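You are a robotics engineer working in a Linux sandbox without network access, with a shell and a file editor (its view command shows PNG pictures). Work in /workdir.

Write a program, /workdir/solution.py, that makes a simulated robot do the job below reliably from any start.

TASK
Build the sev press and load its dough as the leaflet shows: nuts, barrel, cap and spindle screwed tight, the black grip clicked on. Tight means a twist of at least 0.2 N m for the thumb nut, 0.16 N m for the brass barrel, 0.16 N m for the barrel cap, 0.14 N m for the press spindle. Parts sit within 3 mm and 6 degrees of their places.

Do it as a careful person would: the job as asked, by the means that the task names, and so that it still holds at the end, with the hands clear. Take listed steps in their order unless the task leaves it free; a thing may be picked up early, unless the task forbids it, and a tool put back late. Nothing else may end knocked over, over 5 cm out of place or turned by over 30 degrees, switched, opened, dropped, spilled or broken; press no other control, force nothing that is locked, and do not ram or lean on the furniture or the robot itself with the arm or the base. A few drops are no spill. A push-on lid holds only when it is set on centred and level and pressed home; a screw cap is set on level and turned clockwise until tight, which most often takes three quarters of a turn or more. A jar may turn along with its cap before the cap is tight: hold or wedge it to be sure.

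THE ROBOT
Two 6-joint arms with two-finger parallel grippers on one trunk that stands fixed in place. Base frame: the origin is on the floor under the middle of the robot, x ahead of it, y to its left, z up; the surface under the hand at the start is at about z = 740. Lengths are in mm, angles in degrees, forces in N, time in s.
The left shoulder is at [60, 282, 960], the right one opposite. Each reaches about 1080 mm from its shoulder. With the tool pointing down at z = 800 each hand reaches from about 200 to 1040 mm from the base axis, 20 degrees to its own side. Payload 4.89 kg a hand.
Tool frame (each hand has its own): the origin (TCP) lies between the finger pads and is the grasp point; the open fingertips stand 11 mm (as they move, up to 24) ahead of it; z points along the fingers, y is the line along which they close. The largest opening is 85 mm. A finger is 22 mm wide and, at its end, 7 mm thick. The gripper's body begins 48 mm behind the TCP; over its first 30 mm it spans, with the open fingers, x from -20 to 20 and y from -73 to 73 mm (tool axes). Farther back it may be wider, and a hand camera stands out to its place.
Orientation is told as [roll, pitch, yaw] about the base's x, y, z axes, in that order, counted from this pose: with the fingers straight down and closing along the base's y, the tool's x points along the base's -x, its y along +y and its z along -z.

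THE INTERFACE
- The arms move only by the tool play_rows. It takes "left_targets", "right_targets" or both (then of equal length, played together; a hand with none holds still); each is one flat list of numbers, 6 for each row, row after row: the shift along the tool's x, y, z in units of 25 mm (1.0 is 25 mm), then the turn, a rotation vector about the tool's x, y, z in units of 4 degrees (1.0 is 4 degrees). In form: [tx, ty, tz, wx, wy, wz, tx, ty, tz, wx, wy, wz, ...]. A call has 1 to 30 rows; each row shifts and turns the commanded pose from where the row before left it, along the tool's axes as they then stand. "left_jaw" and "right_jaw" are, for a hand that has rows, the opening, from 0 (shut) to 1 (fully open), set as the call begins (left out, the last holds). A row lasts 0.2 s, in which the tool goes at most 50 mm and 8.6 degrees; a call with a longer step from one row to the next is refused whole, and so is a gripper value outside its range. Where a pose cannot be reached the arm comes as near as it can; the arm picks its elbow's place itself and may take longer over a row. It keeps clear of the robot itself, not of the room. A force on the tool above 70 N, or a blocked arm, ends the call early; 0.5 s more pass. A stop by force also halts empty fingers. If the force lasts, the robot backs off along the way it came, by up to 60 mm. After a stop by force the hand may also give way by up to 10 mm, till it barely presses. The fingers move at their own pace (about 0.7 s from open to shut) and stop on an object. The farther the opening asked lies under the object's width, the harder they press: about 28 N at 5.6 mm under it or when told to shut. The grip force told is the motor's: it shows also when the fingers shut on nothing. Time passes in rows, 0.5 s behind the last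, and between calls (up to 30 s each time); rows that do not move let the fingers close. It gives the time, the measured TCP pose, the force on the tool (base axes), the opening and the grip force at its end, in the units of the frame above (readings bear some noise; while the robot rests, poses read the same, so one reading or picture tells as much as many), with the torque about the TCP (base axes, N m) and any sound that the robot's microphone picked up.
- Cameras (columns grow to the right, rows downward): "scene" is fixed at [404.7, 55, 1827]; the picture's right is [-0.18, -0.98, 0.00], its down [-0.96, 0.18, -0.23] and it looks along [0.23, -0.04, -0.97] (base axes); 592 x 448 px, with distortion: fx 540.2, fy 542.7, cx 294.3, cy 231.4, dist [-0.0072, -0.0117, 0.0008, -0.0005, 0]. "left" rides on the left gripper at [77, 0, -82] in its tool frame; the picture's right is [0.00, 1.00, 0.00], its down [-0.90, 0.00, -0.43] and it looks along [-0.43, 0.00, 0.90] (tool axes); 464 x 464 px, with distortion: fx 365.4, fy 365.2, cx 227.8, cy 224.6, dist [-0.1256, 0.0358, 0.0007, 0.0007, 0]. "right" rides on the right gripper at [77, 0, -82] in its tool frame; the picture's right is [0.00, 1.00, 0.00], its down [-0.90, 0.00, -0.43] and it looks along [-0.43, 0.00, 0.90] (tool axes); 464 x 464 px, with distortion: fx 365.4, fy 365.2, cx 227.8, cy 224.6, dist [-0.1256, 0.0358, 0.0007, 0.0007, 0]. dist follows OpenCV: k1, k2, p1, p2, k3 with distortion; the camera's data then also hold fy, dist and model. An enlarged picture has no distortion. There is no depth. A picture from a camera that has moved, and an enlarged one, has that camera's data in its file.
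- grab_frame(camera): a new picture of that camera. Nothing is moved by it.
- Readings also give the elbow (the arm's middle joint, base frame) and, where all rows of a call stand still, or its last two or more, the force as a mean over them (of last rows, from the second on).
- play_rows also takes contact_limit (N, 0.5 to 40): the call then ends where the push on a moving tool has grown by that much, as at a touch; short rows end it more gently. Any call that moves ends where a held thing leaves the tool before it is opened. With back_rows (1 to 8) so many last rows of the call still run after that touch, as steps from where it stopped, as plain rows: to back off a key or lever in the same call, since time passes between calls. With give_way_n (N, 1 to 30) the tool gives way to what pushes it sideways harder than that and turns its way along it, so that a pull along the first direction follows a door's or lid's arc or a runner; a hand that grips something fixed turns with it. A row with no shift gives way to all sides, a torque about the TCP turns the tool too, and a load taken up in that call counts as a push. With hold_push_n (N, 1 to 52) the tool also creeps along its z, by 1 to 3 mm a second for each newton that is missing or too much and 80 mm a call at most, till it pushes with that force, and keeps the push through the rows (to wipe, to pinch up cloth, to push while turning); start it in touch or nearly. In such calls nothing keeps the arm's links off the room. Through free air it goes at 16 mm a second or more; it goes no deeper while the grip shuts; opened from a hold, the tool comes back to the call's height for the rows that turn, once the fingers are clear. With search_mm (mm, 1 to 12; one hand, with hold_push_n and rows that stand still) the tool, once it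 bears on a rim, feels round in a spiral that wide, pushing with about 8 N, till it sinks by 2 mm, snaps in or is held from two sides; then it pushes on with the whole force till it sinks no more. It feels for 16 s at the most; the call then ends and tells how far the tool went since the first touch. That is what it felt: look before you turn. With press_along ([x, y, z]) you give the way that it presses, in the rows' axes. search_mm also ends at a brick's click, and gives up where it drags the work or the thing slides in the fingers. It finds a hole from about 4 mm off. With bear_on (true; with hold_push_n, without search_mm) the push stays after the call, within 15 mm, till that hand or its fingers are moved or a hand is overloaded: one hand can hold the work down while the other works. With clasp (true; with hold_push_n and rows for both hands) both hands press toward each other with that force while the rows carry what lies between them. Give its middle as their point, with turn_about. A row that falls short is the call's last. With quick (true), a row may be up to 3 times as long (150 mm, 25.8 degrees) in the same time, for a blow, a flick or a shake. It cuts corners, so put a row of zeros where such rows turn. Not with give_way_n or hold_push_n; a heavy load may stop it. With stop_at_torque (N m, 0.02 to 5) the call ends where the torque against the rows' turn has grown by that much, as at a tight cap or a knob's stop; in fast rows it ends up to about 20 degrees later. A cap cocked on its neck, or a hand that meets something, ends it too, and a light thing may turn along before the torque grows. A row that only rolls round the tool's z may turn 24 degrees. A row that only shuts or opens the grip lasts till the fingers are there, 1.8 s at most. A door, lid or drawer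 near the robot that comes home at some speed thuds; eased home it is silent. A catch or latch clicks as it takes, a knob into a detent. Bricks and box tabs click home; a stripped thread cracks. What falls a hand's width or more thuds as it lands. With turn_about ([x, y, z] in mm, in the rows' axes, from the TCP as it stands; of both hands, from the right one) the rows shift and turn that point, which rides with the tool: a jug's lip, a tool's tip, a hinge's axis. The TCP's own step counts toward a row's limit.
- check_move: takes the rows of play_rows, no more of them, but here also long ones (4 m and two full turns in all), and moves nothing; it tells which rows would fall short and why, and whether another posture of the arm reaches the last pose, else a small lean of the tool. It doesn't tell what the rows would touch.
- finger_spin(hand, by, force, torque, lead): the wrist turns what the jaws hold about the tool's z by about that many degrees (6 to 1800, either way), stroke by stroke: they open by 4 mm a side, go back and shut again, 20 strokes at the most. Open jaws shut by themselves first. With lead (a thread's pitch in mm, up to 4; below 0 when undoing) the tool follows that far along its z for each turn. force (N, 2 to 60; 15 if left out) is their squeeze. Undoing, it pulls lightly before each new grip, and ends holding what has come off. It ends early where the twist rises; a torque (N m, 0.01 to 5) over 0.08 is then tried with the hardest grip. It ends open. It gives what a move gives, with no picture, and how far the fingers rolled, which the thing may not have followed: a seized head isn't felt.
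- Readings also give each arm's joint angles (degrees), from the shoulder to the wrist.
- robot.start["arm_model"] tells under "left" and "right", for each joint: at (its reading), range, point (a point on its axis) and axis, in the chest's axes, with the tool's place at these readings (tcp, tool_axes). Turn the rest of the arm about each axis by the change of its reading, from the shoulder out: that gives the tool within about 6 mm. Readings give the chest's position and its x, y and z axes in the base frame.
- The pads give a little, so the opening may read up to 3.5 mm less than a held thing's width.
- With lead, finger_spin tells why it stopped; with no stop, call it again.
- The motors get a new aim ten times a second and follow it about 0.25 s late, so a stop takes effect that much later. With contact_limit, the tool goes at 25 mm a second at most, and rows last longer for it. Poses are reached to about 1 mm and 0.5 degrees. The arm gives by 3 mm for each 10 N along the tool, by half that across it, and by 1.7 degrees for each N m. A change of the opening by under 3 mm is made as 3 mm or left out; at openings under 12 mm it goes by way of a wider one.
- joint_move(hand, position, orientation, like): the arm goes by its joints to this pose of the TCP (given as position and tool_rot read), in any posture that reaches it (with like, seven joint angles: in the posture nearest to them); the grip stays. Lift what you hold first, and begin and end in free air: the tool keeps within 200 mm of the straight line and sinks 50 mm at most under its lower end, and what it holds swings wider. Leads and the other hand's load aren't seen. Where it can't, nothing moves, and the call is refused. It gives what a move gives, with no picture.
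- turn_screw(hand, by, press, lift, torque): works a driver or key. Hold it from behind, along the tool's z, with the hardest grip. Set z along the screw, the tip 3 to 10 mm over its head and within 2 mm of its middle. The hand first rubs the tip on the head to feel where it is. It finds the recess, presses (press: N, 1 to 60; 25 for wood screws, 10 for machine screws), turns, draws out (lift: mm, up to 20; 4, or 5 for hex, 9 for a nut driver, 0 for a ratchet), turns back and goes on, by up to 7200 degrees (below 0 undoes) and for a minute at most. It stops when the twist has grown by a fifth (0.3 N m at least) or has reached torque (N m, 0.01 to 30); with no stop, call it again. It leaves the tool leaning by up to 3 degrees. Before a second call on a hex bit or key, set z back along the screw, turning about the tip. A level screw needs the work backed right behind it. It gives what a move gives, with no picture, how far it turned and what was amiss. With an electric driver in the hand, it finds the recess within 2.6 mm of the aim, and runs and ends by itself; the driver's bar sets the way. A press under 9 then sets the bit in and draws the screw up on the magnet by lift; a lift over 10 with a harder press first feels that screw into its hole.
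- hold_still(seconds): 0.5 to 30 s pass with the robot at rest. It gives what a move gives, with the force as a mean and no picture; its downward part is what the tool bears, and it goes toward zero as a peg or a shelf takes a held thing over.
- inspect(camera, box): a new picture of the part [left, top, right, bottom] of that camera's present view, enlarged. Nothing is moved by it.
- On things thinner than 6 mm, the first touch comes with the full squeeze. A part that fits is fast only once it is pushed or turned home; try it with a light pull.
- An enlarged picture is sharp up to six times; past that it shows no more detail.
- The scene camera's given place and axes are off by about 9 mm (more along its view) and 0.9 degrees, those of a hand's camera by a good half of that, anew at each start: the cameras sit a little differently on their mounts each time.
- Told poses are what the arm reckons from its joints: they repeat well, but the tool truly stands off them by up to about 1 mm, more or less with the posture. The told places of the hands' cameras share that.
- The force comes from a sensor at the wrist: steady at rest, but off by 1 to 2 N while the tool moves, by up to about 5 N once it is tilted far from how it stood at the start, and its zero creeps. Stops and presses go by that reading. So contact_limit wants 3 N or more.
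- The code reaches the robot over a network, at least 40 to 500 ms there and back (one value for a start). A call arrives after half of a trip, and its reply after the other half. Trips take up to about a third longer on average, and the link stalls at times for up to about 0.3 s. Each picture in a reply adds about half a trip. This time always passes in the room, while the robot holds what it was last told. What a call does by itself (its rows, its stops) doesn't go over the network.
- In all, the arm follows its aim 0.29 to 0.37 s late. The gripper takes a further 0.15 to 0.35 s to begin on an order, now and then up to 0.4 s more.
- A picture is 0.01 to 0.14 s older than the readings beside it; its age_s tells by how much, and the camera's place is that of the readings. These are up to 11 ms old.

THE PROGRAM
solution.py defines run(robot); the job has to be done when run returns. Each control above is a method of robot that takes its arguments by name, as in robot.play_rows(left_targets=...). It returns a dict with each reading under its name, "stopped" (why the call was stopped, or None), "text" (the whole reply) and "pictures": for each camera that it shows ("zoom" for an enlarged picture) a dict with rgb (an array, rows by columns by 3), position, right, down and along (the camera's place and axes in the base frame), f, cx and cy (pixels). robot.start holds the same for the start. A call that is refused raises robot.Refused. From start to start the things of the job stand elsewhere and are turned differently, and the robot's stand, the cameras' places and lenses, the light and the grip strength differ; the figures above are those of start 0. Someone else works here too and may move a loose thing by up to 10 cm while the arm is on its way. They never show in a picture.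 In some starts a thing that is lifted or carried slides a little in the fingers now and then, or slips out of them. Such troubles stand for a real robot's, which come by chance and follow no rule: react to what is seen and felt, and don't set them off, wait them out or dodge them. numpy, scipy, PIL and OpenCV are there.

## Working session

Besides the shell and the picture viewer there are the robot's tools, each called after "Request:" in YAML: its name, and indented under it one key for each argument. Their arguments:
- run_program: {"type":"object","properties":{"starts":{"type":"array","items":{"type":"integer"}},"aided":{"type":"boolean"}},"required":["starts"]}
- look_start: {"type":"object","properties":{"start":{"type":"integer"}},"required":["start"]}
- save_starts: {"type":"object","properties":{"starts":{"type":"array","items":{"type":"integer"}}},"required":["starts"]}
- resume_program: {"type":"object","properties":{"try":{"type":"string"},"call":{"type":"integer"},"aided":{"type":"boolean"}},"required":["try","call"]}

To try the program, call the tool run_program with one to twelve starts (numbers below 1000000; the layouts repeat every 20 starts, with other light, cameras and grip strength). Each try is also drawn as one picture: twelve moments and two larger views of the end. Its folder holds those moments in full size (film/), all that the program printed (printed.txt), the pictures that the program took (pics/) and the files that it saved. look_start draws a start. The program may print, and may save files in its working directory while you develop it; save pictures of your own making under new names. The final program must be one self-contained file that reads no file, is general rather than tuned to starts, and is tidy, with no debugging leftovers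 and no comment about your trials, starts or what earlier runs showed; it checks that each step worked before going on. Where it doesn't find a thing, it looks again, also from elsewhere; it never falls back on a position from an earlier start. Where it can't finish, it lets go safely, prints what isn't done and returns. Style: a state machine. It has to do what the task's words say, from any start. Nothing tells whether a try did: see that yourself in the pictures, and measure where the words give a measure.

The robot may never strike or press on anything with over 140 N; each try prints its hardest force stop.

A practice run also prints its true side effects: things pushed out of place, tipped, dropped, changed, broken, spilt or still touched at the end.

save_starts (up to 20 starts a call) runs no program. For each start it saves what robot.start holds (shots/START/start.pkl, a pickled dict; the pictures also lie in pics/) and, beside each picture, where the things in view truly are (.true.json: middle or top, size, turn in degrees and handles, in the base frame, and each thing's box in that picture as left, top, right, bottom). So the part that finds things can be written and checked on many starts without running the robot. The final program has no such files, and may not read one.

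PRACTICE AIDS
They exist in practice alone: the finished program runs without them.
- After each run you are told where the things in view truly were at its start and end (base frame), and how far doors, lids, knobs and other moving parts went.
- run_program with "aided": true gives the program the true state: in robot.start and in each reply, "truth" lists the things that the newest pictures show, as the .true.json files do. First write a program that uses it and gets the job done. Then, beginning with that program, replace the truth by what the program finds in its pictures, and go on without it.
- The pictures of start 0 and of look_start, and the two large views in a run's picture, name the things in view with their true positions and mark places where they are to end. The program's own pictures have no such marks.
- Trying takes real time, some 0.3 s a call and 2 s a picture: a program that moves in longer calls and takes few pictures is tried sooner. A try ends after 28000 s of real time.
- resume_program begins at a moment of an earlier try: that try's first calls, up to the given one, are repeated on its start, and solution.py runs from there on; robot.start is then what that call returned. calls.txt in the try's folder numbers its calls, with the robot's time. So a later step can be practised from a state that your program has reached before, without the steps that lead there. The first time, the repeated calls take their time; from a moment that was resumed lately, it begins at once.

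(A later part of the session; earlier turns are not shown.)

```bash
cd /workdir && cat src/a_head.py src/b_shapes.py
```

```text
"""Builds a sev press with two arms: finds each part by its outline, fits it, and checks it."""
import functools
import math

import cv2
import numpy as np
from numpy.lib.stride_tricks import sliding_window_view
from scipy.spatial.transform import Rotation

EX, EY, EZ = np.eye(3)
TOOL_DOWN = np.diag([-1.0, 1.0, -1.0])


# ---------------------------------------------------------------- geometry

def unit(v):
    return np.asarray(v, float) / max(np.linalg.norm(v), 1e-12)


def turn(axis, degrees):
    return cv2.Rodrigues(unit(axis) * math.radians(degrees))[0]


def rotvec(R):
    return Rotation.from_matrix(R).as_rotvec(degrees=True)


def angle_between(a, b):
    return math.degrees(math.acos(np.clip(unit(a) @ unit(b), -1, 1)))


def swing(a, b):
    """The shortest rotation that takes direction a to direction b."""
    axis = np.cross(a, b)
    if np.linalg.norm(axis) < 1e-9:
        axis = np.cross(a, EX if abs(a[0]) < 0.9 else EY)
    return turn(axis, angle_between(a, b))


def heading(degrees):
    return np.array([math.cos(math.radians(degrees)), math.sin(math.radians(degrees)), 0.0])


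def bearing(v):
    return math.degrees(math.atan2(v[1], v[0]))


def wrap(degrees, period=360.0):
    return (degrees + period / 2) % period - period / 2


def tool_rotation(yaw, pitch=0.0):
    return turn(EZ, yaw) @ turn(EY, pitch) @ TOOL_DOWN


class Pose:
    def __init__(self, p=(0, 0, 0), R=None):
        self.p = np.array(p, float)
        self.R = np.eye(3) if R is None else np.array(R, float)

    def __matmul__(self, other):
        return Pose(self.p + self.R @ other.p, self.R @ other.R)

    def inverse(self):
        return Pose(-self.R.T @ self.p, self.R.T)

    def apply(self, points):
        return np.asarray(points, float) @ self.R.T + self.p

    def local(self, points):
        return (np.asarray(points, float) - self.p) @ self.R

    def moved(self, shift):
        return Pose(self.p + shift, self.R)

    def nudged(self, step):
        """This pose after a shift (mm) and a turn (radians) along its own axes."""
        return self @ Pose(step[:3], cv2.Rodrigues(np.array(step[3:], float))[0])

    def same(self, other):
        return np.allclose(self.p, other.p) and np.allclose(self.R, other.R)

    @property
    def axis(self):
        return self.R[:, 2]

    @property
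    def tilt(self):
        return angle_between(self.axis, EZ)


# ---------------------------------------------------------------- solids and parts

SOFT = False  # marks a corner of a profile that shows no edge


class Lathe:
    """A solid of revolution about a line parallel to z. The profile lists (radius, height)."""
    CELL = 0.25

    def __init__(self, profile, at=(0, 0, 0), lobes=0, lobe_depth=0.0):
        self.profile = np.array([corner[:2] for corner in profile], float)
        self.creases = [corner for corner in profile if corner[0] > 0 and len(corner) == 2]
        self.at = np.array(at, float)
        self.lobes, self.lobe_depth = lobes, lobe_depth
        self.radius = self.profile[:, 0].max()
        self.low, self.high = self.profile[:, 1].min(), self.profile[:, 1].max()
        cells = (self.profile - [0, self.low - 2]) / self.CELL
        solid = np.zeros((int(cells[:, 1].max()) + 9, int(cells[:, 0].max()) + 9), np.uint8)
        cv2.fillPoly(solid, [np.round((cells - 0.5) * 16).astype(np.int32)], 1, shift=4)
        depth = cv2.distanceTransform(solid, cv2.DIST_L2, 5)
        self.field = (cv2.distanceTransform(1 - solid, cv2.DIST_L2, 5) - depth) * self.CELL

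    def distance(self, points):
        d = points - self.at
        r, z = np.hypot(d[..., 0], d[..., 1]), d[..., 2] - self.low + 2
        near_r = np.minimum(r, self.radius + 1.5)
        near_z = np.clip(z, 0.5, self.high - self.low + 3.5)
        near = self.field[(near_z / self.CELL).astype(int), (near_r / self.CELL).astype(int)]
        beyond = np.hypot(r - near_r, z - near_z)
        return np.where(beyond > 0, np.maximum(np.hypot(near, beyond), beyond + 1.5), near)

    def hides(self, points, eye):
        ray = eye - points
        ray /= np.linalg.norm(ray, axis=1)[:, None]
        half = (self.high - self.low) / 2
        reach = math.hypot(self.radius, half)
        towards = self.at + [0, 0, self.low + half] - points
        nearest = (towards * ray).sum(1)
        crossing = (towards ** 2).sum(1) - nearest ** 2 < reach ** 2
        steps = np.maximum(nearest[crossing] - reach, 0)[:, None] + np.arange(0, 2 * reach, 1.2)
        d = points[crossing, None] + ray[crossing, None] * steps[..., None] - self.at
        r = np.minimum(np.hypot(d[..., 0], d[..., 1]), self.radius + 1.5) / self.CELL
        z = np.clip(d[..., 2] - self.low + 2, 0.5, 2 * half + 3.5) / self.CELL
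        hidden = np.zeros(len(points), bool)
        hidden[crossing] = (self.field[z.astype(int), r.astype(int)] < -0.3 - self.lobe_depth).any(1)
        return hidden

    def circle(self, r, z, step):
        count = max(10, int(2 * math.pi * r / step))
        a = np.arange(count) * 2 * math.pi / count
        out, along = np.c_[np.cos(a), np.sin(a), 0 * a], np.c_[-np.sin(a), np.cos(a), 0 * a]
        depth = self.lobe_depth if r == self.radius else 0.0
        radius = r - depth * np.cos(self.lobes * a)
        tangent = along + out * (depth * self.lobes * np.sin(self.lobes * a) / r)[:, None]
        return self.at + out * radius[:, None] + z * EZ, tangent

    def outline(self, eye, step):
        """Points and tangents of the creases and of the silhouette seen from the eye."""
        curves = [self.circle(r, z, step) for r, z in self.creases]
        e = eye - self.at
        across, side = max(math.hypot(e[0], e[1]), 1e-6), bearing(e)
        for (r0, z0), (r1, z1) in zip(self.profile, self.profile[1:]):
            if z1 - z0 < 2.5 or r0 <= 0:
                continue
            cosine = (r0 + (r1 - r0) / (z1 - z0) * (e[2] - z0)) / across
            if abs(cosine) < 1:
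                for sign in (-1, 1):
                    out = heading(side + sign * math.degrees(math.acos(cosine)))
                    curves.append(segment(self.at + out * r0 + z0 * EZ, self.at + out * r1 + z1 * EZ, step))
        return curves

    def surface(self, step):
        rings = []
        for a, b in zip(self.profile, self.profile[1:]):
            for t in np.arange(0, 1, step / max(np.linalg.norm(b - a), 1e-6)):
                rings.append(self.circle(*np.maximum(a + t * (b - a), [0.1, -1e3]), step)[0])
        return np.vstack(rings)


class Block:
    """A box between two corners, turned about z. Only edges along the listed axes show."""

    def __init__(self, low, high, yaw=0.0, edges=(0, 1, 2)):
        self.low, self.high = np.minimum(low, high).astype(float), np.maximum(low, high).astype(float)
        self.R, self.edges = turn(EZ, yaw), edges

    def distance(self, points):
        local = points @ self.R
        gap = np.maximum(self.low - local, local - self.high)
        return np.linalg.norm(np.maximum(gap, 0), axis=-1) + np.minimum(gap.max(-1), 0)

    def hides(self, points, eye):
        start, ray = points @ self.R, (eye - points) @ self.R + 1e-9
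        a, b = (self.low + 0.2 - start) / ray, (self.high - 0.2 - start) / ray
        return np.maximum(np.minimum(a, b).max(1), 0) < np.minimum(np.maximum(a, b).min(1), 1)

    def lines(self, axes, step):
        curves = []
        for axis in axes:
            for corner in np.ndindex(2, 2, 2):
                if corner[axis] == 0:
                    start = np.where(corner, self.high, self.low)
                    end = np.where(np.arange(3) == axis, self.high, start)
                    curves.append(segment(self.R @ start, self.R @ end, step))
        return curves

    def outline(self, eye, step):
        return self.lines(self.edges, step)

    def surface(self, step):
        ticks = [np.linspace(a, b, int((b - a) / step) + 2) for a, b in zip(self.low, self.high)]
        grid = np.stack(np.meshgrid(*ticks), -1).reshape(-1, 3)
        return grid[((grid == self.low) | (grid == self.high)).any(1)] @ self.R.T


def segment(start, end, step):
    count = max(2, int(np.linalg.norm(end - start) / step))
    t = (np.arange(count) + 0.5) / count
    return start + np.outer(t, end - start), np.tile(unit(end - start), (count, 1))


class Shape:
    """A thing's solids. Its origin is the middle of its foot, and z is its axis."""

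    def __init__(self, name, colour, solids, step=2.0, period=0):
        self.name, self.colour, self.solids, self.step = name, colour, solids, step
        self.period = period  # degrees after which it looks the same again; 0 for round things
        self.cloud = np.vstack([solid.surface(2.5 * step) for solid in solids])
        self.height = self.cloud[:, 2].max()
        self.middle = np.array([0, 0, self.height / 2])
        self.core = self.middle if period or len(solids) == 1 and isinstance(solids[0], Lathe) else self.cloud.mean(0)
        self.reach = np.linalg.norm(self.cloud - self.core, axis=1).max()

    def distance(self, points):
        return np.min([solid.distance(points) for solid in self.solids], axis=0)

    def hides(self, points, eye):
        return np.any([solid.hides(points, eye) for solid in self.solids], axis=0)

    def outline(self, eye, coarseness=1.0):
        curves = [curve for solid in self.solids for curve in solid.outline(eye, self.step * coarseness)]
        points, tangents = (np.vstack(part) for part in zip(*curves))
        shown = ~self.hides(points, eye)
        return points[shown], tangents[shown]


STUD_ANGLES = (90, 210, 330)
STUDS = [60 * heading(angle) for angle in STUD_ANGLES]

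BASE = Shape("press base", "red", [
    Lathe([(0, 0), (80, 0, SOFT), (80, 9.2), (79, 10, SOFT), (31.6, 10, SOFT), (31.6, 14), (28.8, 14),
           (28.8, 10), (0, 10)]),
    *[Lathe([(0, 10), (4, 10, SOFT), (4, 66.5, SOFT), (3, 68), (0, 68)], at) for at in STUDS]], 4.0, 120)
DISH = Shape("catch dish", "pale", [
    Lathe([(0, 0), (27, 0), (37, 24), (35, 24), (25.5, 4), (0, 4)])], 3.0)
SLEEVE = Shape("leg sleeve", "black", [Lathe([(5.5, 0), (9, 0), (9, 42), (5.5, 42)])], 1.5)
CRADLE = Shape("cradle", "red", [
    Lathe([(20, 0), (34, 0), (34, 8), (28, 8, SOFT), (28, 14), (25.8, 14), (24.9, 8), (20, 8)]),
    *[Lathe([(5.9, 0, SOFT), (12.5, 0), (12.5, 8), (4.6, 8)], at) for at in STUDS],
    *[Block((33, -8, 0), (50, 8, 8), angle, edges=(0,)) for angle in STUD_ANGLES]], 3.0, 120)
NUT = Shape("thumb nut", "gold", [
    Lathe([(5, 0), (8, 0), (8, 4), (12.9, 4), (12.9, 15), (4.3, 15)])], 1.5)
DIE = Shape("steel die", "pale", [Lathe([(0, 0), (24.4, 0), (24.4, 12), (21.2, 12), (21.2, 3), (0, 3)])])
BARREL = Shape("brass barrel", "gold", [
    Lathe([(28.5, 0), (32, 0), (32, 14.4), (24.7, 14.4), (24.7, 65.5), (22.4, 65.5), (21.2, 62, SOFT),
           (21.2, 11.5), (28.5, 11.5, SOFT)])], 3.0)
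DOUGH = Shape("dough roll", "gold", [
    Lathe([(0, 0), (16.1, 0), (19.4, 4, SOFT), (19.4, 34, SOFT), (16.1, 38), (0, 38)])])
PISTON = Shape("white piston", "pale", [
    Lathe([(0, 0), (18.5, 0, SOFT), (20.5, 2), (20.5, 20), (18.5, 22), (0, 22)])])
CAP = Shape("barrel cap", "gold", [
    Lathe([(25.3, 0), (29, 0), (29, 12), (12.5, 12), (12.5, 20), (7, 20), (5.3, 14, SOFT), (5.3, 7, SOFT),
           (25.3, 7, SOFT)])], 2.5)
SPINDLE = Shape("press spindle", "pale", [
    Lathe([(0, 0), (3.4, 0), (4.8, 4, SOFT), (4.8, 46.3, SOFT), (12.8, 46.3), (12.8, 59.3), (5, 59.3, SOFT),
           (5, 66, SOFT), (3.8, 68), (0, 68)])], 1.5)
GRIP = Shape("black hand grip", "black", [
    Lathe([(5.5, 0), (15, 0), (15, 13, SOFT), (27, 14), (27, 23.5), (0, 26), (0, 12), (5.5, 12, SOFT)],
          lobes=12, lobe_depth=1.0)], 1.5, 30)
BOARD = Shape("board", "wood", [Block((-135, -135, 0), (135, 135, 9), edges=(0, 1))], 6.0, 90)
HOLDER = Shape("spindle holder", "wood", [Block((76, 76, 9), (104, 104, 29))])
RAILS = Shape("cradle rails", "wood", [Block((x - 4, 5, 9), (x + 4, 95, 17)) for x in (32, 68)])
LEAFLET = Shape("leaflet", "pale", [Block((0, -220, 0), (2, 220, 320)), Block((2, -218, 30), (40, 218, 300), edges=())], 8.0)


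class Item:
    """A thing at a pose."""

    def __init__(self, shape, pose, score=1.0):
        self.shape, self.pose, self.score = shape, pose, score

    @property
    def middle(self):
        return self.pose.apply(self.shape.middle)

    @property
    def lowest(self):
        return self.pose.apply(self.shape.cloud)[:, 2].min()

    def gap(self, points):
        """The least that the distance to these points can be."""
        return np.linalg.norm(self.pose.apply(self.shape.core) - points, axis=-1) - self.shape.reach

    def distance(self, points):
        return self.shape.distance(self.pose.local(points))

    def hides(self, points, eye):
        return self.shape.hides(self.pose.local(points), self.pose.local(eye))


def fingertip_lead(opening):
    """How far the fingertips stand ahead of the TCP."""
    return math.sqrt(57.15 ** 2 - (min(opening, 86) / 2 - 5) ** 2) - 32.7


def finger_blocks(opening):
    tip, half = fingertip_lead(opening), opening / 2
    return [Block((-wide, side * inner, tip - far), (wide, side * outer, tip - near))
            for side in (-1, 1) for wide, inner, outer, near, far in (
                (11, half, half + 7.5, 0, 14), (11, half, half + 14, 14, 38),
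                (18, half + 2, half + 30, 38, 66))]
```

```bash
cd /workdir && cat src/c_vision.py src/d_arm.py
```

```text
# ---------------------------------------------------------------- pictures

class View:
    """An undistorted picture of a hand camera, with the hand's pose and opening."""

    def __init__(self, picture, arm):
        axes = Rotation.from_matrix(np.c_[picture["right"], picture["down"], picture["along"]])
        self.told = Pose(picture["position"], axes.as_matrix())
        self.camera = self.told.nudged(arm.mount)
        self.hand, self.tool, self.fingers = arm.name, arm.pose, finger_blocks(arm.opening)
        self.f, self.centre = picture["f"], np.array([picture["cx"], picture["cy"]]) - 0.5
        self.rgb = np.asarray(picture["rgb"])
        self.size = np.array(self.rgb.shape[1::-1])
        self.image = cv2.GaussianBlur(np.sqrt(self.rgb.astype(np.float32) / 255), (0, 0), 0.8)
        grain = np.median(np.linalg.norm(self.image[:, 2:] - self.image[:, :-2], axis=2)) / 2
        self.faint = 0.004 + 2 * grain
        self.edge_maps = {}

    def project(self, points):
        seen = self.camera.local(points)
        return self.f * seen[..., :2] / np.maximum(seen[..., 2:], 1) + self.centre

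    def scale(self, point):
        """Pixels to the millimetre at that point."""
        return self.f / max(self.camera.local(point)[2], 1)

    def shows(self, points, margin=4):
        pixels = self.project(points)
        shown = (pixels > margin).all(1) & (pixels < self.size - 1 - margin).all(1)
        local, eye = self.tool.local(points), self.tool.local(self.camera.p)
        for finger in self.fingers:
            shown &= ~finger.hides(local, eye)
        return shown

    def outline(self, shape, pose, occluders=(), coarseness=1.0):
        """The visible outline: its points on the thing, their pixels and their normals."""
        points, tangents = shape.outline(pose.local(self.camera.p), coarseness)
        world = pose.apply(points)
        shown = self.shows(world)
        for item in occluders:
            shown &= ~item.hides(world, self.camera.p)
        pixels = self.project(world[shown])
        along = self.project(pose.apply(points + 0.1 * tangents)[shown]) - pixels
        normals = along[:, ::-1] * [1, -1] / np.maximum(np.linalg.norm(along, axis=1), 1e-9)[:, None]
        return points[shown], pixels, normals

    def nearest_edges(self, pixels, normals, spread):
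        """Along each normal, the offset and the strength (0 to 1) of the likeliest edge."""
        reach = int(min(40, 2.5 * spread + 3))
        steps = np.arange(-reach, reach + 1.0)
        profile = 0
        for aside in (-2, 0, 2):
            line = (pixels + aside * normals[:, ::-1] * [1, -1])[:, None] + normals[:, None] * steps[:, None]
            profile = profile + cv2.remap(self.image, line.astype(np.float32), None, cv2.INTER_LINEAR,
                                          borderMode=cv2.BORDER_REPLICATE)
        slope = np.linalg.norm(profile[:, 2:] - profile[:, :-2], axis=2) / 6
        before, here, after, steps = slope[:, :-2], slope[:, 1:-1], slope[:, 2:], steps[2:-2]
        strength = ((here >= before) & (here > after)) * here ** 2 / (here ** 2 + self.faint ** 2)
        merit = strength * (here + 1e-9) ** 0.25 * np.exp(-0.5 * (steps / spread) ** 2)
        best = np.arange(len(pixels)), merit.argmax(1)
        bend = np.minimum(before[best] - 2 * here[best] + after[best], -1e-9)
        fraction = np.clip(0.5 * (before[best] - after[best]) / bend, -0.5, 0.5)
        return steps[best[1]] + fraction, strength[best]

    def edge_map(self, shrink, border):
        """For eight directions of the normal, how much each pixel looks like such an edge."""
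        if shrink not in self.edge_maps:
            small = cv2.resize(self.image, None, fx=1 / shrink, fy=1 / shrink, interpolation=cv2.INTER_AREA)
            gx, gy = cv2.Sobel(small, -1, 1, 0) / 8, cv2.Sobel(small, -1, 0, 1) / 8
            energy = (gx * gx + gy * gy).sum(2)
            floor = (0.006 + 2.5 * math.sqrt(np.median(energy))) ** 2
            cosine, sine = (gx * gx - gy * gy).sum(2) / (energy + floor), 2 * (gx * gy).sum(2) / (energy + floor)
            maps = [np.maximum(cosine * math.cos(a) + sine * math.sin(a), -0.3) for a in np.arange(8) * math.pi / 4]
            self.edge_maps[shrink] = np.array([cv2.GaussianBlur(m, (0, 0), 0.7) for m in maps])
        if (shrink, border) not in self.edge_maps:
            self.edge_maps[shrink, border] = np.pad(self.edge_maps[shrink], ((0, 0), (border, border + 1),
                                                                             (border, border + 1)))
        return self.edge_maps[shrink, border]

    def shift_scores(self, shape, pose, reach, cell, occluders=()):
        """How well the outline meets edges when shifted in the picture by up to reach (mm)."""
        scale = self.scale(pose.p)
        shrink = max(1, round(scale * cell))
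        border = 4 * math.ceil(reach * scale / shrink / 4)
        _, pixels, normals = self.outline(shape, pose, occluders, 1.7)
        direction = np.round(np.arctan2(normals[:, 1], normals[:, 0]) * 8 / math.pi).astype(int) % 8
        column, row = np.round((pixels + 0.5) / shrink - 0.5).astype(int).T
        windows = sliding_window_view(self.edge_map(shrink, border), (2 * border + 1,) * 2, axis=(1, 2))
        return windows[direction, row, column].sum(0), len(pixels), shrink


def search(shape, views, guesses, shifts, cell=1.0, occluders=()):
    """For each guessed pose, the best of the given shifts. Returns (score, pose), best first."""
    results = []
    reach = np.linalg.norm(shifts, axis=1).max()
    for guess in guesses:
        middle = guess.apply(shape.middle)
        total, count = 0, 10
        for view in views:
            scores, points, shrink = view.shift_scores(shape, guess, reach, cell, occluders)
            moved = (view.project(middle + shifts) - view.project(middle)) / shrink + len(scores) // 2
            column, row = np.clip(np.round(moved).astype(int), 0, len(scores) - 1).T
            total, count = total + scores[row, column], count + points
        best = int(np.argmax(total))
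        results.append((total[best] / count, guess.moved(shifts[best])))
    return sorted(results, key=lambda result: -result[0])


def shift_grid(across, up, step):
    ticks = np.arange(-int(across / step), int(across / step) + 1) * step
    heights = np.arange(-int(up / step / 1.5), int(up / step / 1.5) + 1) * step * 1.5
    grid = np.stack(np.meshgrid(ticks, ticks, heights), -1).reshape(-1, 3)
    return grid[np.hypot(grid[:, 0], grid[:, 1]) <= across]


FREE = (20, 20, 20, 30, 30, 30)
LEVEL = (20, 20, 20, 0.05, 0.05, 30)


def fit(shape, views, pose, spreads=(1.5, 1.0, 0.7, 0.5, 0.3, 0.3), prior=None, leeway=FREE, occluders=(),
        mount=None):
    """Draws the outline onto the edges in the views and returns the fitted item.

    leeway says how far (mm, degrees, along its own axes) the thing may be from the prior pose. With mount,
    the camera's offset on its hand is fitted too and updated in place. Each view may shift a little by
    itself, as the arm stands slightly off its told pose.
    """
    prior = prior or pose
    size = 12 + 2 * len(views)
    slack = np.zeros((len(views), 2))
    stiffness = 1 / np.r_[leeway[:3], np.radians(leeway[3:]), [5] * 3, [0.009] * 3,
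                          [0.3 if len(views) > 1 else 1e-3] * (size - 12)] ** 2
    score = 0.0
    for spread in spreads:
        normal, pull, matched, count = np.diag(stiffness), np.zeros(size), 0.0, 10
        for k, view in enumerate(views):
            if mount is not None:
                view.camera = view.told.nudged(mount)
            points, pixels, normals = view.outline(shape, pose, occluders)
            if len(points) == 0:
                continue
            scale = view.scale(pose.p)
            offset, strength = view.nearest_edges(pixels - slack[k] * scale, normals, max(1.0, spread * scale))
            weight = strength / (1 + (offset / max(1.0, 0.8 * spread * scale)) ** 2) ** 2
            seen = view.camera.local(pose.apply(points))
            rate = np.c_[normals, -(normals * seen[:, :2]).sum(1) / seen[:, 2]] * (view.f / seen[:, 2:])
            own = rate @ view.camera.R.T @ pose.R
            jacobian = np.zeros((len(points), size))
            jacobian[:, :6] = np.c_[own, np.cross(points, own)]
            if mount is not None:
                jacobian[:, 6:12] = -np.c_[rate, np.cross(seen, rate)]
            jacobian[:, 12 + 2 * k:14 + 2 * k] = -rate[:, :2]
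            noise = max(1.0, 0.3 * scale) ** 2
            normal += jacobian.T @ (jacobian * weight[:, None]) / noise
            pull += jacobian.T @ (weight * offset) / noise
            matched += (strength * np.exp(-0.5 * (offset / max(0.8, 0.35 * scale)) ** 2)).sum()
            count += len(points)
        away = prior.inverse() @ pose
        pull -= stiffness * np.r_[away.p, np.radians(rotvec(away.R)), np.zeros(6) if mount is None else mount,
                                  slack.ravel()]
        step = np.linalg.solve(normal, pull)
        pose, score = pose.nudged(step[:6]), matched / count
        slack += step[12:].reshape(-1, 2)
        if mount is not None:
            mount += step[6:12]
    return Item(shape, pose, score)


def best_fit(shape, views, guesses, shifts, cell=1.0, keep=4, occluders=(), **options):
    """Searches round the guesses, fits the best few and returns the best of those."""
    starts = search(shape, views, guesses, shifts, cell, occluders)[:keep]
    return max((fit(shape, views, pose, occluders=occluders, **options) for _, pose in starts),
               key=lambda item: item.score)



# ---------------------------------------------------------------- arms

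UPPER_ARM, FOREARM, WRIST_ASIDE, WRIST_AHEAD, TOOL_LENGTH = 425.0, 392.2, 133.5, 100.0, 242.0
CAMERA_AT, CAMERA_LOOKS = np.array([77.0, 0.0, -81.0]), unit([-0.43, 0.0, 0.903])
FULL_OPENING, SPIN_LIMIT = 85.0, 166.0
ROW_SHIFT, ROW_TURN, ROW_ROLL, MOST_ROWS = 48.0, 8.4, 23.8, 30
STILL = np.zeros(6)


class Setback(Exception):
    """A step did not go as it should; the state machine decides what to do about it."""


class Posture:
    """The arm's swing about its column, and the wrist's nod, lean and spin (degrees)."""

    def __init__(self, angles, joints, margin):
        self.angles, self.joints, self.margin = np.array(angles), joints, margin

    @property
    def spin(self):
        return self.angles[3]


def wrist_rotation(angles):
    swung, nod, lean, spin = angles
    return turn(EZ, swung) @ turn(EY, nod) @ turn(EX, lean) @ turn(EZ, spin) @ TOOL_DOWN


def rolls(degrees, rate=ROW_ROLL):
    """Rows that turn the tool about its own axis; clockwise, seen from behind it, if positive."""
    count = math.ceil(abs(degrees) / rate)
    return [np.array([0, 0, 0, 0, 0, degrees / count]) for _ in range(count)]


class Arm:
    def __init__(self, robot, name, readings):
        self.robot, self.name, self.readings = robot, name, readings
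        self.side = 1 if name == "left" else -1
        model = robot.start["arm_model"][name]
        self.column = np.array(model["point"][0]) + robot.start["chest position"]
        self.lens = robot.start["pictures"][name]
        self.mount = np.zeros(6)
        self.load = None  # the item in the fingers, its pose given in the tool's frame
        self.heard = ""

    # What the arm knows of itself

    def reading(self, key):
        return self.readings[f"{self.name}_{key}"]

    @property
    def pose(self):
        angles = Rotation.from_euler("xyz", self.reading("tool_rot"), degrees=True)
        return Pose(self.reading("position"), angles.as_matrix() @ TOOL_DOWN)

    @property
    def opening(self):
        return self.reading("gripper_width")

    @property
    def spin(self):
        return self.posture(self.pose).spin

    @property
    def held(self):
        return Item(self.load.shape, self.pose @ self.load.pose)

    def posture(self, pose):
        """The arm's posture at that pose; its margin is negative where the pose is out of reach."""
        wrist = pose.p - TOOL_LENGTH * pose.axis - self.column
        out = max(math.hypot(wrist[0], wrist[1]), WRIST_ASIDE + 1)
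        swung = bearing(wrist) + self.side * math.degrees(math.asin(WRIST_ASIDE / out))
        local = turn(EZ, -swung) @ pose.R @ TOOL_DOWN
        nod = math.atan2(local[0, 2], local[2, 2])
        lean = -math.degrees(math.asin(np.clip(local[1, 2], -1, 1)))
        spin = math.degrees(math.atan2(local[1, 0], local[1, 1]))
        joint = wrist - WRIST_AHEAD * (heading(swung) * math.cos(nod) - EZ * math.sin(nod))
        stretch = math.hypot(joint @ heading(swung), joint[2])
        margin = min(UPPER_ARM + FOREARM - 6 - stretch, stretch - 190, out - WRIST_ASIDE - 60, 72 - abs(lean),
                     50 - math.degrees(nod), math.degrees(nod) + 90, 50 if abs(spin) < SPIN_LIMIT + 3 else -1)
        joint = self.column + joint
        return Posture((swung, math.degrees(nod), lean, spin),
                       np.array([joint, joint + self.side * WRIST_ASIDE * heading(swung - 90)]), margin)

    def spun(self, pose, spin):
        """That pose, turned about the tool's axis till the wrist stands at that spin."""
        return Pose(pose.p, wrist_rotation([*self.posture(pose).angles[:3], spin]))

    def line(self, start, goal, shift=ROW_SHIFT):
        """Poses from start to goal, one a row. The TCP goes straight; spin that is left over comes last."""
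        a, b = self.posture(start).angles, self.posture(goal).angles
        count = max(1, math.ceil(np.linalg.norm(goal.p - start.p) / shift))
        steady = np.clip(a[3] - (b[0] - a[0]), -SPIN_LIMIT, SPIN_LIMIT)
        left_over = b[3] - steady - np.clip(b[3] - steady, -7 * count, 7 * count)
        b[3] -= left_over
        while True:
            poses = [Pose(start.p + t * (goal.p - start.p), wrist_rotation(a + t * (b - a)))
                     for t in np.arange(1, count + 1) / count]
            most = max(np.linalg.norm(rotvec(p.R.T @ q.R)) for p, q in zip([start] + poses, poses))
            if most <= ROW_TURN:
                break
            count = max(count + 1, int(count * most / ROW_TURN))
        for row in rolls(-left_over):
            poses.append(poses[-1] @ Pose(R=turn(EZ, row[5])))
        return poses

    # Moving

    def call(self, control, **arguments):
        reply = getattr(self.robot, control)(**arguments)
        self.readings.update(reply)
        self.heard += str(reply.get("heard", ""))
        return reply

    def targets(self, rows):
        """Rows of (shift in mm, turn in degrees) as the robot takes them."""
        return {f"{self.name}_targets": (np.array(rows) / ([25] * 3 + [4] * 3)).round(5).ravel().tolist()}

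    def play(self, rows, opening=None, **options):
        """Plays the rows. Returns why they were stopped, or None."""
        if opening is not None:
            options[f"{self.name}_jaw"] = float(np.clip(opening / FULL_OPENING, 0, 1))
        for first in range(0, len(rows), MOST_ROWS):
            stopped = self.call("play_rows", **self.targets(rows[first:first + MOST_ROWS]), **options)["stopped"]
            if stopped:
                return stopped
        return None

    def rows_through(self, poses):
        steps = [a.inverse() @ b for a, b in zip([self.pose] + poses, poses)]
        return [np.r_[step.p, rotvec(step.R)] for step in steps]

    def follow(self, poses, opening=None, **options):
        return self.play(self.rows_through(poses), opening, **options)

    def move(self, goal, opening=None, shift=ROW_SHIFT, **options):
        return self.follow(self.line(self.pose, goal, shift), opening, **options)

    def creep(self, goal, limit=4.0, shift=4.0):
        """Moves slowly and stops at a touch. Returns why it stopped, or None."""
        return self.move(goal, shift=shift, contact_limit=limit)

    def settle(self, goal, within=0.5):
        """Moves to a pose close by and takes out what the arm falls short of it."""
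        for _ in range(3):
            miss = self.pose.inverse() @ goal
            if np.linalg.norm(miss.p) < within and np.linalg.norm(rotvec(miss.R)) < within:
                break
            if self.move(goal, shift=15):
                break

    def set_jaws(self, opening, least_force=8.0):
        """Drives the fingers till they are at that opening or press on something."""
        for _ in range(4):
            self.play([STILL], opening)
            pressing = self.opening > opening and self.reading("gripper_force") > least_force
            if pressing or abs(self.opening - opening) < 2.5:
                break

    # Looking

    def look(self, point=None, radius=0.0):
        """A picture of the whole view, or enlarged round a ball at that point."""
        rows, columns = self.lens["rgb"].shape[:2]
        box = [0, 0, columns, rows]
        if point is not None:
            camera = self.pose @ Pose(CAMERA_AT, np.c_[EY, np.cross(CAMERA_LOOKS, EY), CAMERA_LOOKS])
            seen = camera.nudged(self.mount).local(point)
            slant = seen[:2] / max(seen[2], 1)
            pixel = self.lens["f"] * slant * (1 + self.lens["dist"][0] * min(slant @ slant, 0.6))
            half = np.clip(1.1 * self.lens["f"] * radius / max(seen[2], 1), 42, min(rows, columns) / 2)
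            middle = np.clip(pixel + [self.lens["cx"], self.lens["cy"]], half, [columns - half, rows - half])
            box = [int(round(v)) for v in (*(middle - half), *(middle + half))]
        return View(self.robot.inspect(camera=self.name, box=box)["pictures"]["zoom"], self)


def move_together(goals):
    """Moves both arms at once, each to its goal, in free air."""
    plans = {arm: arm.rows_through(arm.line(arm.pose, goal)) for arm, goal in goals.items()}
    count = max(map(len, plans.values()))
    for first in range(0, count, MOST_ROWS):
        targets = {}
        for arm, rows in plans.items():
            targets.update(arm.targets((rows + [STILL] * (count - len(rows)))[first:first + MOST_ROWS]))
        next(iter(plans)).call("play_rows", **targets)
```

```bash
cd /workdir && cat src/e_survey.py
```

```text
# ---------------------------------------------------------------- finding things

TABLE_HEIGHT = 740.0


def attitudes(shape):
    """The ways a loose thing may rest, in groups from the likeliest to the rarest."""
    if shape.period:
        step = 6 if shape.reach > 50 else 10
        return [[turn(EZ, yaw) for yaw in range(0, shape.period, step)]]

    def leaning(tilts, step):
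        return [turn(EZ, yaw) @ turn(EY, tilt) for tilt in tilts for yaw in range(0, 360, step)]

    if shape is SPINDLE:
        return [[np.eye(3)] + leaning((76, 90), 10)]
    return [[np.eye(3), turn(EY, 180)], leaning((20,), 45) + leaning((90,), 15), leaning((45, 160), 30)]


def wobbles(pose, shape, tilt):
    """The pose, and the pose leaning by that much to each side about the thing's middle."""
    middle = pose.apply(shape.middle)
    turns = [np.eye(3)] + [turn(heading(side), tilt) for side in range(0, 360, 60)]
    return [Pose(middle - R @ pose.R @ shape.middle, R @ pose.R) for R in turns]


def identify(shape, views, spot, radius, floor, convincing, occluders=(), cell=1.3):
    """The pose of a thing that rests near the spot, its lowest point near the floor's height."""
    best = Item(shape, Pose(spot), 0.0)
    for group in attitudes(shape):
        guesses = []
        for R in group:
            middle = R @ shape.middle
            guesses.append(Pose([spot[0] - middle[0], spot[1] - middle[1], floor - (shape.cloud @ R[2]).min()], R))
        found = search(shape, views, guesses, shift_grid(radius, 9, cell), cell, occluders)[:3]
        guesses = [guess for _, pose in found for guess in wobbles(pose, shape, 9)]
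        for start in [found[0]] + search(shape, views, guesses, shift_grid(6, 6, cell), cell, occluders)[:3]:
            item = fit(shape, views, start[1], (2, 1.5, 1, 0.7, 0.5, 0.3), occluders=occluders)
            if item.score > best.score and item.lowest > TABLE_HEIGHT - 6:
                best = item
        if best.score > convincing:
            break
    return best


class TopView:
    """The table seen from straight above, put together from several views. Bare table has colour 1."""
    CELL = 2.0

    def __init__(self, views, occluders=()):
        self.views = views
        xs, ys = np.arange(290, 1010, self.CELL), np.arange(-600, 720, self.CELL)
        self.points = np.stack(np.broadcast_arrays(xs[:, None], ys, TABLE_HEIGHT + 10), -1)
        layers = np.ma.masked_all((len(views), *self.points.shape), np.float32)
        for layer, view in zip(layers, views):
            pixels = view.project(self.points)
            shown = ((pixels > 0) & (pixels < view.size)).all(-1)
            shown[shown] = view.shows(self.points[shown])
            shown = cv2.erode(shown.astype(np.uint8), np.ones((11, 11))) > 0
            for item in occluders:
                shown[shown] = ~item.hides(self.points[shown], view.camera.p)
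            colours = cv2.remap(view.image, pixels.astype(np.float32), None, cv2.INTER_LINEAR)[shown]
            low, high = np.percentile(colours.sum(1), (55, 90))
            layer[shown] = colours / np.median(colours[(colours.sum(1) >= low) & (colours.sum(1) <= high)], axis=0)
        self.colours = np.ma.median(layers, axis=0).filled(1).astype(np.float32)
        self.free = np.ones(self.points.shape[:2], bool)
        red, green, blue = np.moveaxis(self.colours, -1, 0)
        self.light = self.colours.mean(-1)
        self.maps = {"gold": np.clip((green - blue - 0.07) / 0.12, 0, 1),
                     "red": np.clip((red - green - 0.17) / 0.1, 0, 1) * (green - blue < 0.1),
                     "blue": np.clip((blue - red - 0.15) / 0.1, 0, 1)}
        self.plain = 1 - np.max(list(self.maps.values()), axis=0)
        self.maps["wood"] = np.clip((0.88 - self.light) / 0.1, 0, 1) * (red > blue) * (red - green < 0.25)

    def views_of(self, point, count=4):
        """The views that show that point best, all from one hand if there are enough."""
        shown = [view for view in self.views if view.shows(np.array([point]), 20)[0]]
        return sorted(shown, key=lambda view: np.linalg.norm(view.camera.p - point))[:count]

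    def peaks(self, colour, radius, count):
        """The middles of the patches that most look like a disc of that colour."""
        ticks = np.arange(-int((radius + 14) / self.CELL), int((radius + 14) / self.CELL) + 1) * self.CELL
        r = np.hypot(ticks[:, None], ticks)
        disc, ring = r < radius, (r > radius + 6) & (r < radius + 14)
        kernel = (disc / disc.sum() - 0.8 * ring / ring.sum()).astype(np.float32)
        response = cv2.filter2D((self.maps[colour] * self.free).astype(np.float32), -1, kernel)
        for _ in range(count):
            best = np.unravel_index(response.argmax(), response.shape)
            if response[best] < 0.08:
                return
            yield self.points[best]
            response[np.linalg.norm(self.points - self.points[best], axis=-1) < radius + 12] = 0

    def footprint(self, item, margin=0.0):
        outline = (item.pose.apply(item.shape.cloud)[:, :2] - self.points[0, 0, :2]) / self.CELL
        mask = np.zeros(self.free.shape, np.uint8)
        cv2.fillConvexPoly(mask, cv2.convexHull(np.round(outline[:, ::-1]).astype(np.int32)), 1)
        if margin < 0:
            return cv2.distanceTransform(mask, cv2.DIST_L2, 3) * self.CELL > -margin
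        return cv2.distanceTransform(1 - mask, cv2.DIST_L2, 3) * self.CELL <= margin

    def find_base(self):
        spots = list(self.peaks("red", 78, 1))
        views = self.views_of(spots[0]) if spots else []
        if not views:
            return None
        guesses = [Pose([*spots[0][:2], TABLE_HEIGHT], R) for R in attitudes(BASE)[0]]
        return best_fit(BASE, views[:1], guesses, shift_grid(14, 15, 1.5), 1.5, leeway=(20, 20, 8, 1, 1, 30))

    def find_furniture(self):
        """The boards with what is fixed on them, and the leaflet behind them."""
        boards, fittings = [], []
        for spot in self.peaks("wood", 140, 2):
            views = self.views_of(spot)
            guesses = [Pose([*spot[:2], TABLE_HEIGHT], turn(EZ, yaw)) for yaw in range(-45, 45, 5)]
            board = best_fit(BOARD, views, guesses, shift_grid(40, 0, 2), 2.5, 2, spreads=(4, 3, 2, 1, 1),
                             leeway=(20, 20, 0.1, 0.05, 0.05, 30))
            if board.score > 0.25:
                boards.append(board)
                options = [(*search(shape, views, [board.pose @ Pose(R=turn(EZ, yaw))], shift_grid(3, 0, 1))[0], shape)
                           for shape in (HOLDER, RAILS) for yaw in range(0, 360, 90)]
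                _, pose, shape = max(options, key=lambda option: option[0])
                fittings.append(Item(shape, pose))
        if not boards:
            return []
        foot = np.mean([board.pose.p for board in boards], axis=0) + 158 * EX
        guesses = [Pose(foot, turn(EZ, yaw) @ turn(EY, 30)) for yaw in range(-8, 9, 2)]
        views = self.views_of(foot + 150 * EY, 2) + self.views_of(foot - 150 * EY, 2)
        leaflet = search(LEAFLET, views, guesses, shift_grid(24, 0, 2), 2.0, boards)[0][1]
        return boards + fittings + [Item(LEAFLET, leaflet)]

    def set_aside(self, furniture):
        """Takes the furniture out of the picture and marks what is paler or darker than its ground."""
        on_board, edges = np.zeros_like(self.free), np.zeros_like(self.free)
        for item in furniture:
            if item.shape is BOARD:
                on_board |= self.footprint(item)
                edges |= self.footprint(item, 4) & ~self.footprint(item, -4)
            elif item.shape is LEAFLET:
                self.free &= ~self.footprint(item, 3)
        wood = np.median(self.light[on_board]) if on_board.any() else 1.0
        level = np.where(on_board, wood, 1.0)
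        ground = level * cv2.medianBlur(np.clip(self.light / level * 128, 0, 255).astype(np.uint8), 51) / 128
        plain = self.plain * ~edges
        self.maps["black"] = np.clip((0.85 - self.light / ground) / 0.15, 0, 1) * plain
        self.maps["pale"] = np.clip((abs(self.light - ground) - 0.03) / 0.07, 0, 1) * (self.light > 0.72) * plain
        self.maps["pale"] *= self.colours[..., 0] - self.colours[..., 1] < 0.09

    def find_cloths(self):
        coloured = (np.maximum(self.maps["gold"], self.maps["blue"]) * self.free > 0.5).astype(np.uint8)
        _, labels, sizes, _ = cv2.connectedComponentsWithStats(cv2.morphologyEx(coloured, cv2.MORPH_OPEN,
                                                                                np.ones((3, 3))))
        cloths = (labels > 0) & (sizes[labels, cv2.CC_STAT_AREA] * self.CELL ** 2 > 9000)
        self.free &= ~cloths
        return Heaps(self, cloths)

    def find_parts(self, shapes):
        """Finds the listed loose parts, the most telling ones first."""
        found = []
        for shape in sorted(shapes, key=lambda shape: (shape is SPINDLE, -shape.solids[0].radius)):
            best = Item(shape, Pose(), 0.0)
            for spot in self.peaks(shape.colour, min(shape.solids[0].radius, 34), 5):
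                views, near = self.views_of(spot), [item for item in found if item.gap(spot) < 60]
                item = identify(shape, views, spot, 8 + 0.5 * shape.reach, TABLE_HEIGHT + 7, 0.6, near)
                if item.score > best.score and all(other.distance(item.middle) > 3 for other in near):
                    best = item
                if best.score > 0.6:
                    break
            if best.score > 0.3:
                found.append(best)
                self.free &= ~(self.footprint(best, 3) & (self.maps[shape.colour] > 0))
        return found


class Heaps:
    """Soft things that lie about on the table, as an obstacle."""
    HEIGHT = 40.0
    shape = None

    def __init__(self, top_view, mask):
        self.corner, self.cell = top_view.points[0, 0, :2], top_view.CELL
        self.field = np.minimum(cv2.distanceTransform((~mask).astype(np.uint8), cv2.DIST_L2, 3), 1e3) * self.cell

    def distance(self, points):
        cells = np.clip(((points[..., :2] - self.corner) / self.cell).astype(int), 0, np.array(self.field.shape) - 1)
        return np.maximum(self.field[cells[..., 0], cells[..., 1]], points[..., 2] - TABLE_HEIGHT - self.HEIGHT)
```

```bash
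cd /workdir && cat src/f_world.py src/g_calib.py exp/collect.py
```

```text
# ---------------------------------------------------------------- the room, and ways through it

BODY_BALLS = np.array([(0, y, -66, 24) for y in (-52, -26, 0, 26, 52)]
                      + [(0, 0, z, 46) for z in range(-115, -290, -29)]
                      + [(83, 0, -96, 29), (55, 0, -108, 16), (-45, 0, -103, 29)], float)
JOINT_RADIUS, FREE_AIR = 62.0, 12.0


@functools.lru_cache(maxsize=64)
def hand_balls(opening):
    """The hand as balls (x, y, z, radius) in the tool's frame."""
    blocks = finger_blocks(opening)
    points = np.vstack([block.surface(5.5 if block.high[2] > 5 else 12) for block in blocks])
    return np.vstack([np.c_[points, np.zeros(len(points))], BODY_BALLS])


class World:
    """What is known of the things on the table."""

    def __init__(self):
        self.table = TABLE_HEIGHT
        self.press = []  # the base, then each part that is fitted
        self.loose, self.furniture, self.cloths = [], [], None

    @property
    def base(self):
        return self.press[0]

    def shift_press(self, item, pose):
        """That part of the press is at this pose now, and the rest has gone along."""
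        change = pose @ item.pose.inverse()
        for part in self.press:
            part.pose = change @ part.pose

    def near(self, point, radius, but=None):
        """The things that may stand between a camera and that point."""
        items = self.press + self.loose + [item for item in self.furniture if item.shape is HOLDER]
        return [item for item in items if item is not but and item.gap(point) < radius]

    def gap(self, points, radii=0.0, but=None):
        """The least distance from these balls to anything, up to a little over FREE_AIR."""
        radii = radii + np.zeros(len(points))
        least = min((points[:, 2] - radii).min() - self.table, 2 * FREE_AIR)
        if self.cloths:
            least = min(least, max((self.cloths.distance(points) - radii).min(), 1.0))
        for item in self.press + self.loose + self.furniture:
            close = item.gap(points) - radii < least
            if item is not but and close.any():
                least = min(least, (item.distance(points[close]) - radii[close]).min())
        return least

    def clearance(self, arm, poses, opening, load=None, but=None):
        """How near the hand comes to anything at these poses; negative also if one is out of reach."""
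        postures = [arm.posture(pose) for pose in poses]
        if min(posture.margin for posture in postures) < 0:
            return -100.0
        balls = hand_balls(round(opening))
        if load is not None:
            points = load.pose.apply(load.shape.cloud[::3])
            balls = np.vstack([balls, np.c_[points, np.zeros(len(points))]])
        points = [pose.apply(balls[:, :3]) for pose in poses] + [posture.joints for posture in postures]
        radii = np.r_[np.tile(balls[:, 3], len(poses)), [JOINT_RADIUS] * 2 * len(poses)]
        return self.gap(np.vstack(points), radii, but)

    def route(self, arm, start, goal, opening, shift=ROW_SHIFT):
        """Poses that lead to the goal: straight if that is free, else up, across and down."""
        def clearance(a, b):
            return self.clearance(arm, arm.line(a, b, 14), opening, arm.load)

        def raised(pose, height, drawn_in):
            inward = unit((arm.column - pose.p) * [1, 1, 0]) * drawn_in
            return Pose([*(pose.p + inward)[:2], max(height, pose.p[2])], pose.R)

        if clearance(start, goal) >= FREE_AIR:
            return arm.line(start, goal, shift)
        leaving, arriving = (min(clearance(pose, pose), FREE_AIR) - 2 for pose in (start, goal))
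        for drawn_in in (0, 50, 110):
            for height in np.arange(min(start.p[2], goal.p[2]) + 30, self.table + 400, 30):
                up, down = raised(start, height, drawn_in), raised(goal, height, drawn_in)
                if (clearance(up, down) >= FREE_AIR and clearance(start, up) >= leaving
                        and clearance(down, goal) >= max(arriving, -5)):
                    legs = [(start, up), (up, down), (down, goal)]
                    return [pose for a, b in legs if not a.same(b) for pose in arm.line(a, b, shift)]
        raise Setback("there is no free way for the hand")

    def travel(self, arm, goal, opening=None, first=(), shift=ROW_SHIFT):
        """Goes through the first poses, then by a free way to the goal."""
        start = first[-1] if first else arm.pose
        poses = self.route(arm, start, goal, max(arm.opening, opening or 0), shift)
        stopped = arm.follow([*first, *poses], opening)
        if stopped:
            raise Setback(f"a move was stopped: {stopped}")

    def viewpoints(self, arm, point, height, spins):
        """Poses above the point from which the camera sees it, at as many of these spins as are free."""
        best = []
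        for lift, drawn_in, lean in ((0, 0, 0), (30, 0, 0), (0, 25, 12), (40, 35, 12), (70, 50, 20), (110, 70, 25)):
            outward = unit((point - arm.column) * [1, 1, 0])
            pose = Pose(point + (height + lift) * EZ - drawn_in * outward,
                        turn(np.cross(outward, EZ), lean) @ TOOL_DOWN)
            poses = [arm.spun(pose, spin) for spin in spins]
            poses = [pose for pose in poses if arm.posture(pose).margin > 8
                     and self.clearance(arm, [pose], FULL_OPENING) >= FREE_AIR]
            if len(poses) == len(spins):
                return poses
            best = max(best, poses, key=len)
        if not best:
            raise Setback("there is no place to look from")
        return best


def survey_views(arms):
    """Pictures of the whole table, both hands going side by side."""
    views, R = [], tool_rotation(0, 12)
    for x, y in ((400, 430), (560, 430), (720, 430), (720, 170), (560, 170), (400, 170)):
        eyes = {arm: np.array([x, y if arm.side > 0 else y - 500, TABLE_HEIGHT + 430]) for arm in arms}
        move_together({arm: Pose(eye - R @ CAMERA_AT, R) for arm, eye in eyes.items()})
        views += [arm.look() for arm in arms]
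    return views


def calibration_views(world, arm):
    """Pictures of the base from several sides, slants and distances."""
    middle = world.base.middle
    poses = world.viewpoints(arm, middle, 135, (100, 0, -100))
    outward = bearing(middle - arm.column)
    for aside, pitch, distance in ((-40, -22, 230), (25, 16, 300)):
        for back in (0, 30, 60, 90):
            R = tool_rotation(outward + aside, pitch)
            pose = Pose(middle - back * heading(outward) - R @ (CAMERA_AT + distance * CAMERA_LOOKS), R)
            if arm.posture(pose).margin > 8 and world.clearance(arm, [pose], FULL_OPENING) >= FREE_AIR:
                poses.append(pose)
                break
    views = []
    for pose in poses:
        world.travel(arm, pose, FULL_OPENING)
        views.append(arm.look(middle, 105))
    return views


def calibrate(views, guess):
    """Finds how the camera sits on its hand. Returns that offset and the base as this hand sees it."""
    guesses = [guess @ Pose(R=turn(EZ, yaw)) for yaw in (-3, 0, 3)]
    seen = [best_fit(BASE, [view], guesses, shift_grid(24, 24, 1.2), 1.2, 2, leeway=(20, 20, 20, 1, 1, 30))
            for view in views]
    weights = np.repeat([item.score ** 2 for item in seen], 3)[:, None]
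    system = np.vstack([np.c_[np.eye(3), -view.told.R] for view in views]) * weights
    prior = np.diag([0, 0, 0.1, 0.02, 0.02, 0.02])
    places = np.concatenate([item.pose.p - guess.p for item in seen]) * weights[:, 0]
    solved = np.linalg.lstsq(np.vstack([system, prior]), np.r_[places, np.zeros(6)], rcond=None)[0]
    mount = np.r_[solved[3:], np.zeros(3)]
    yaw = bearing(max(seen, key=lambda item: item.score).pose.R[:, 0])
    pose = Pose(guess.p + solved[:3], turn(EZ, yaw))
    base = fit(BASE, views, pose, (3, 2, 1.5, 1, 0.7, 0.5, 0.4, 0.3, 0.3), Pose([*pose.p[:2], TABLE_HEIGHT], pose.R),
               (20, 20, 1.0, 0.2, 0.2, 30), mount=mount)
    return mount, base
import pickle,json,time
def pack(v): return dict(rgb=v.rgb,p=v.told.p,R=v.told.R,f=v.f,c=v.centre+.5,h=v.hand,tp=v.tool.p,tR=v.tool.R,w=2*v.fingers[3].low[1])
def things(n):
    T={}
    for c in ['scene','left','right']:
        for t in json.load(open(f'/workdir/shots/{n%20}/pics/000_{c}.true.json'))['things']: T[(t['name'],tuple(t['centre']))]=t
    return list(T.values())
def layout(robot):
    for n in range(20):
        st=pickle.load(open(f'/workdir/shots/{n}/start.pkl','rb'))
        if np.linalg.norm(np.array(st['left_position'])-robot.start['left_position'])<3: return n
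def run(robot):
    rd=dict(robot.start);arms=[Arm(robot,h,rd) for h in('left','right')];W=World();out={}
    vs=survey_views(arms);out['survey']=[pack(v) for v in vs]
    tv=TopView(vs);W.press=[tv.find_base()];W.furniture=tv.find_furniture()
    T=things(layout(robot))
    for a in arms:
        cv=calibration_views(W,a);out['cal',a.name]=[pack(v) for v in cv]
        a.mount,b=calibrate(cv,Pose([*W.base.pose.p[:2],740],W.base.pose.R))
        print(a.name,len(cv),round(b.score,2),b.pose.p.round(1),a.mount[:3].round(1),'t',rd['t'])
        out['mount',a.name]=a.mount
        for t in T:
            c=np.array(t['centre'])
            if (t['tilt']>2 or 'spindle' in t['name']) and (c[1]>b.pose.p[1])==(a.side>0):
                L=[]
                for pose in W.viewpoints(a,c,110,(-60,60)):
                    W.travel(a,pose);L.append(pack(a.look(c,85 if 'cradle' in t['name'] else 55 if 'spindle' in t['name'] or 'barrel' in t['name'] else 42)))
                out.setdefault('close',[]).append((t,L))
        if a.side>0: W.travel(a,Pose([450,480,1080],TOOL_DOWN))
    pickle.dump(out,open('data.pkl','wb'))
```

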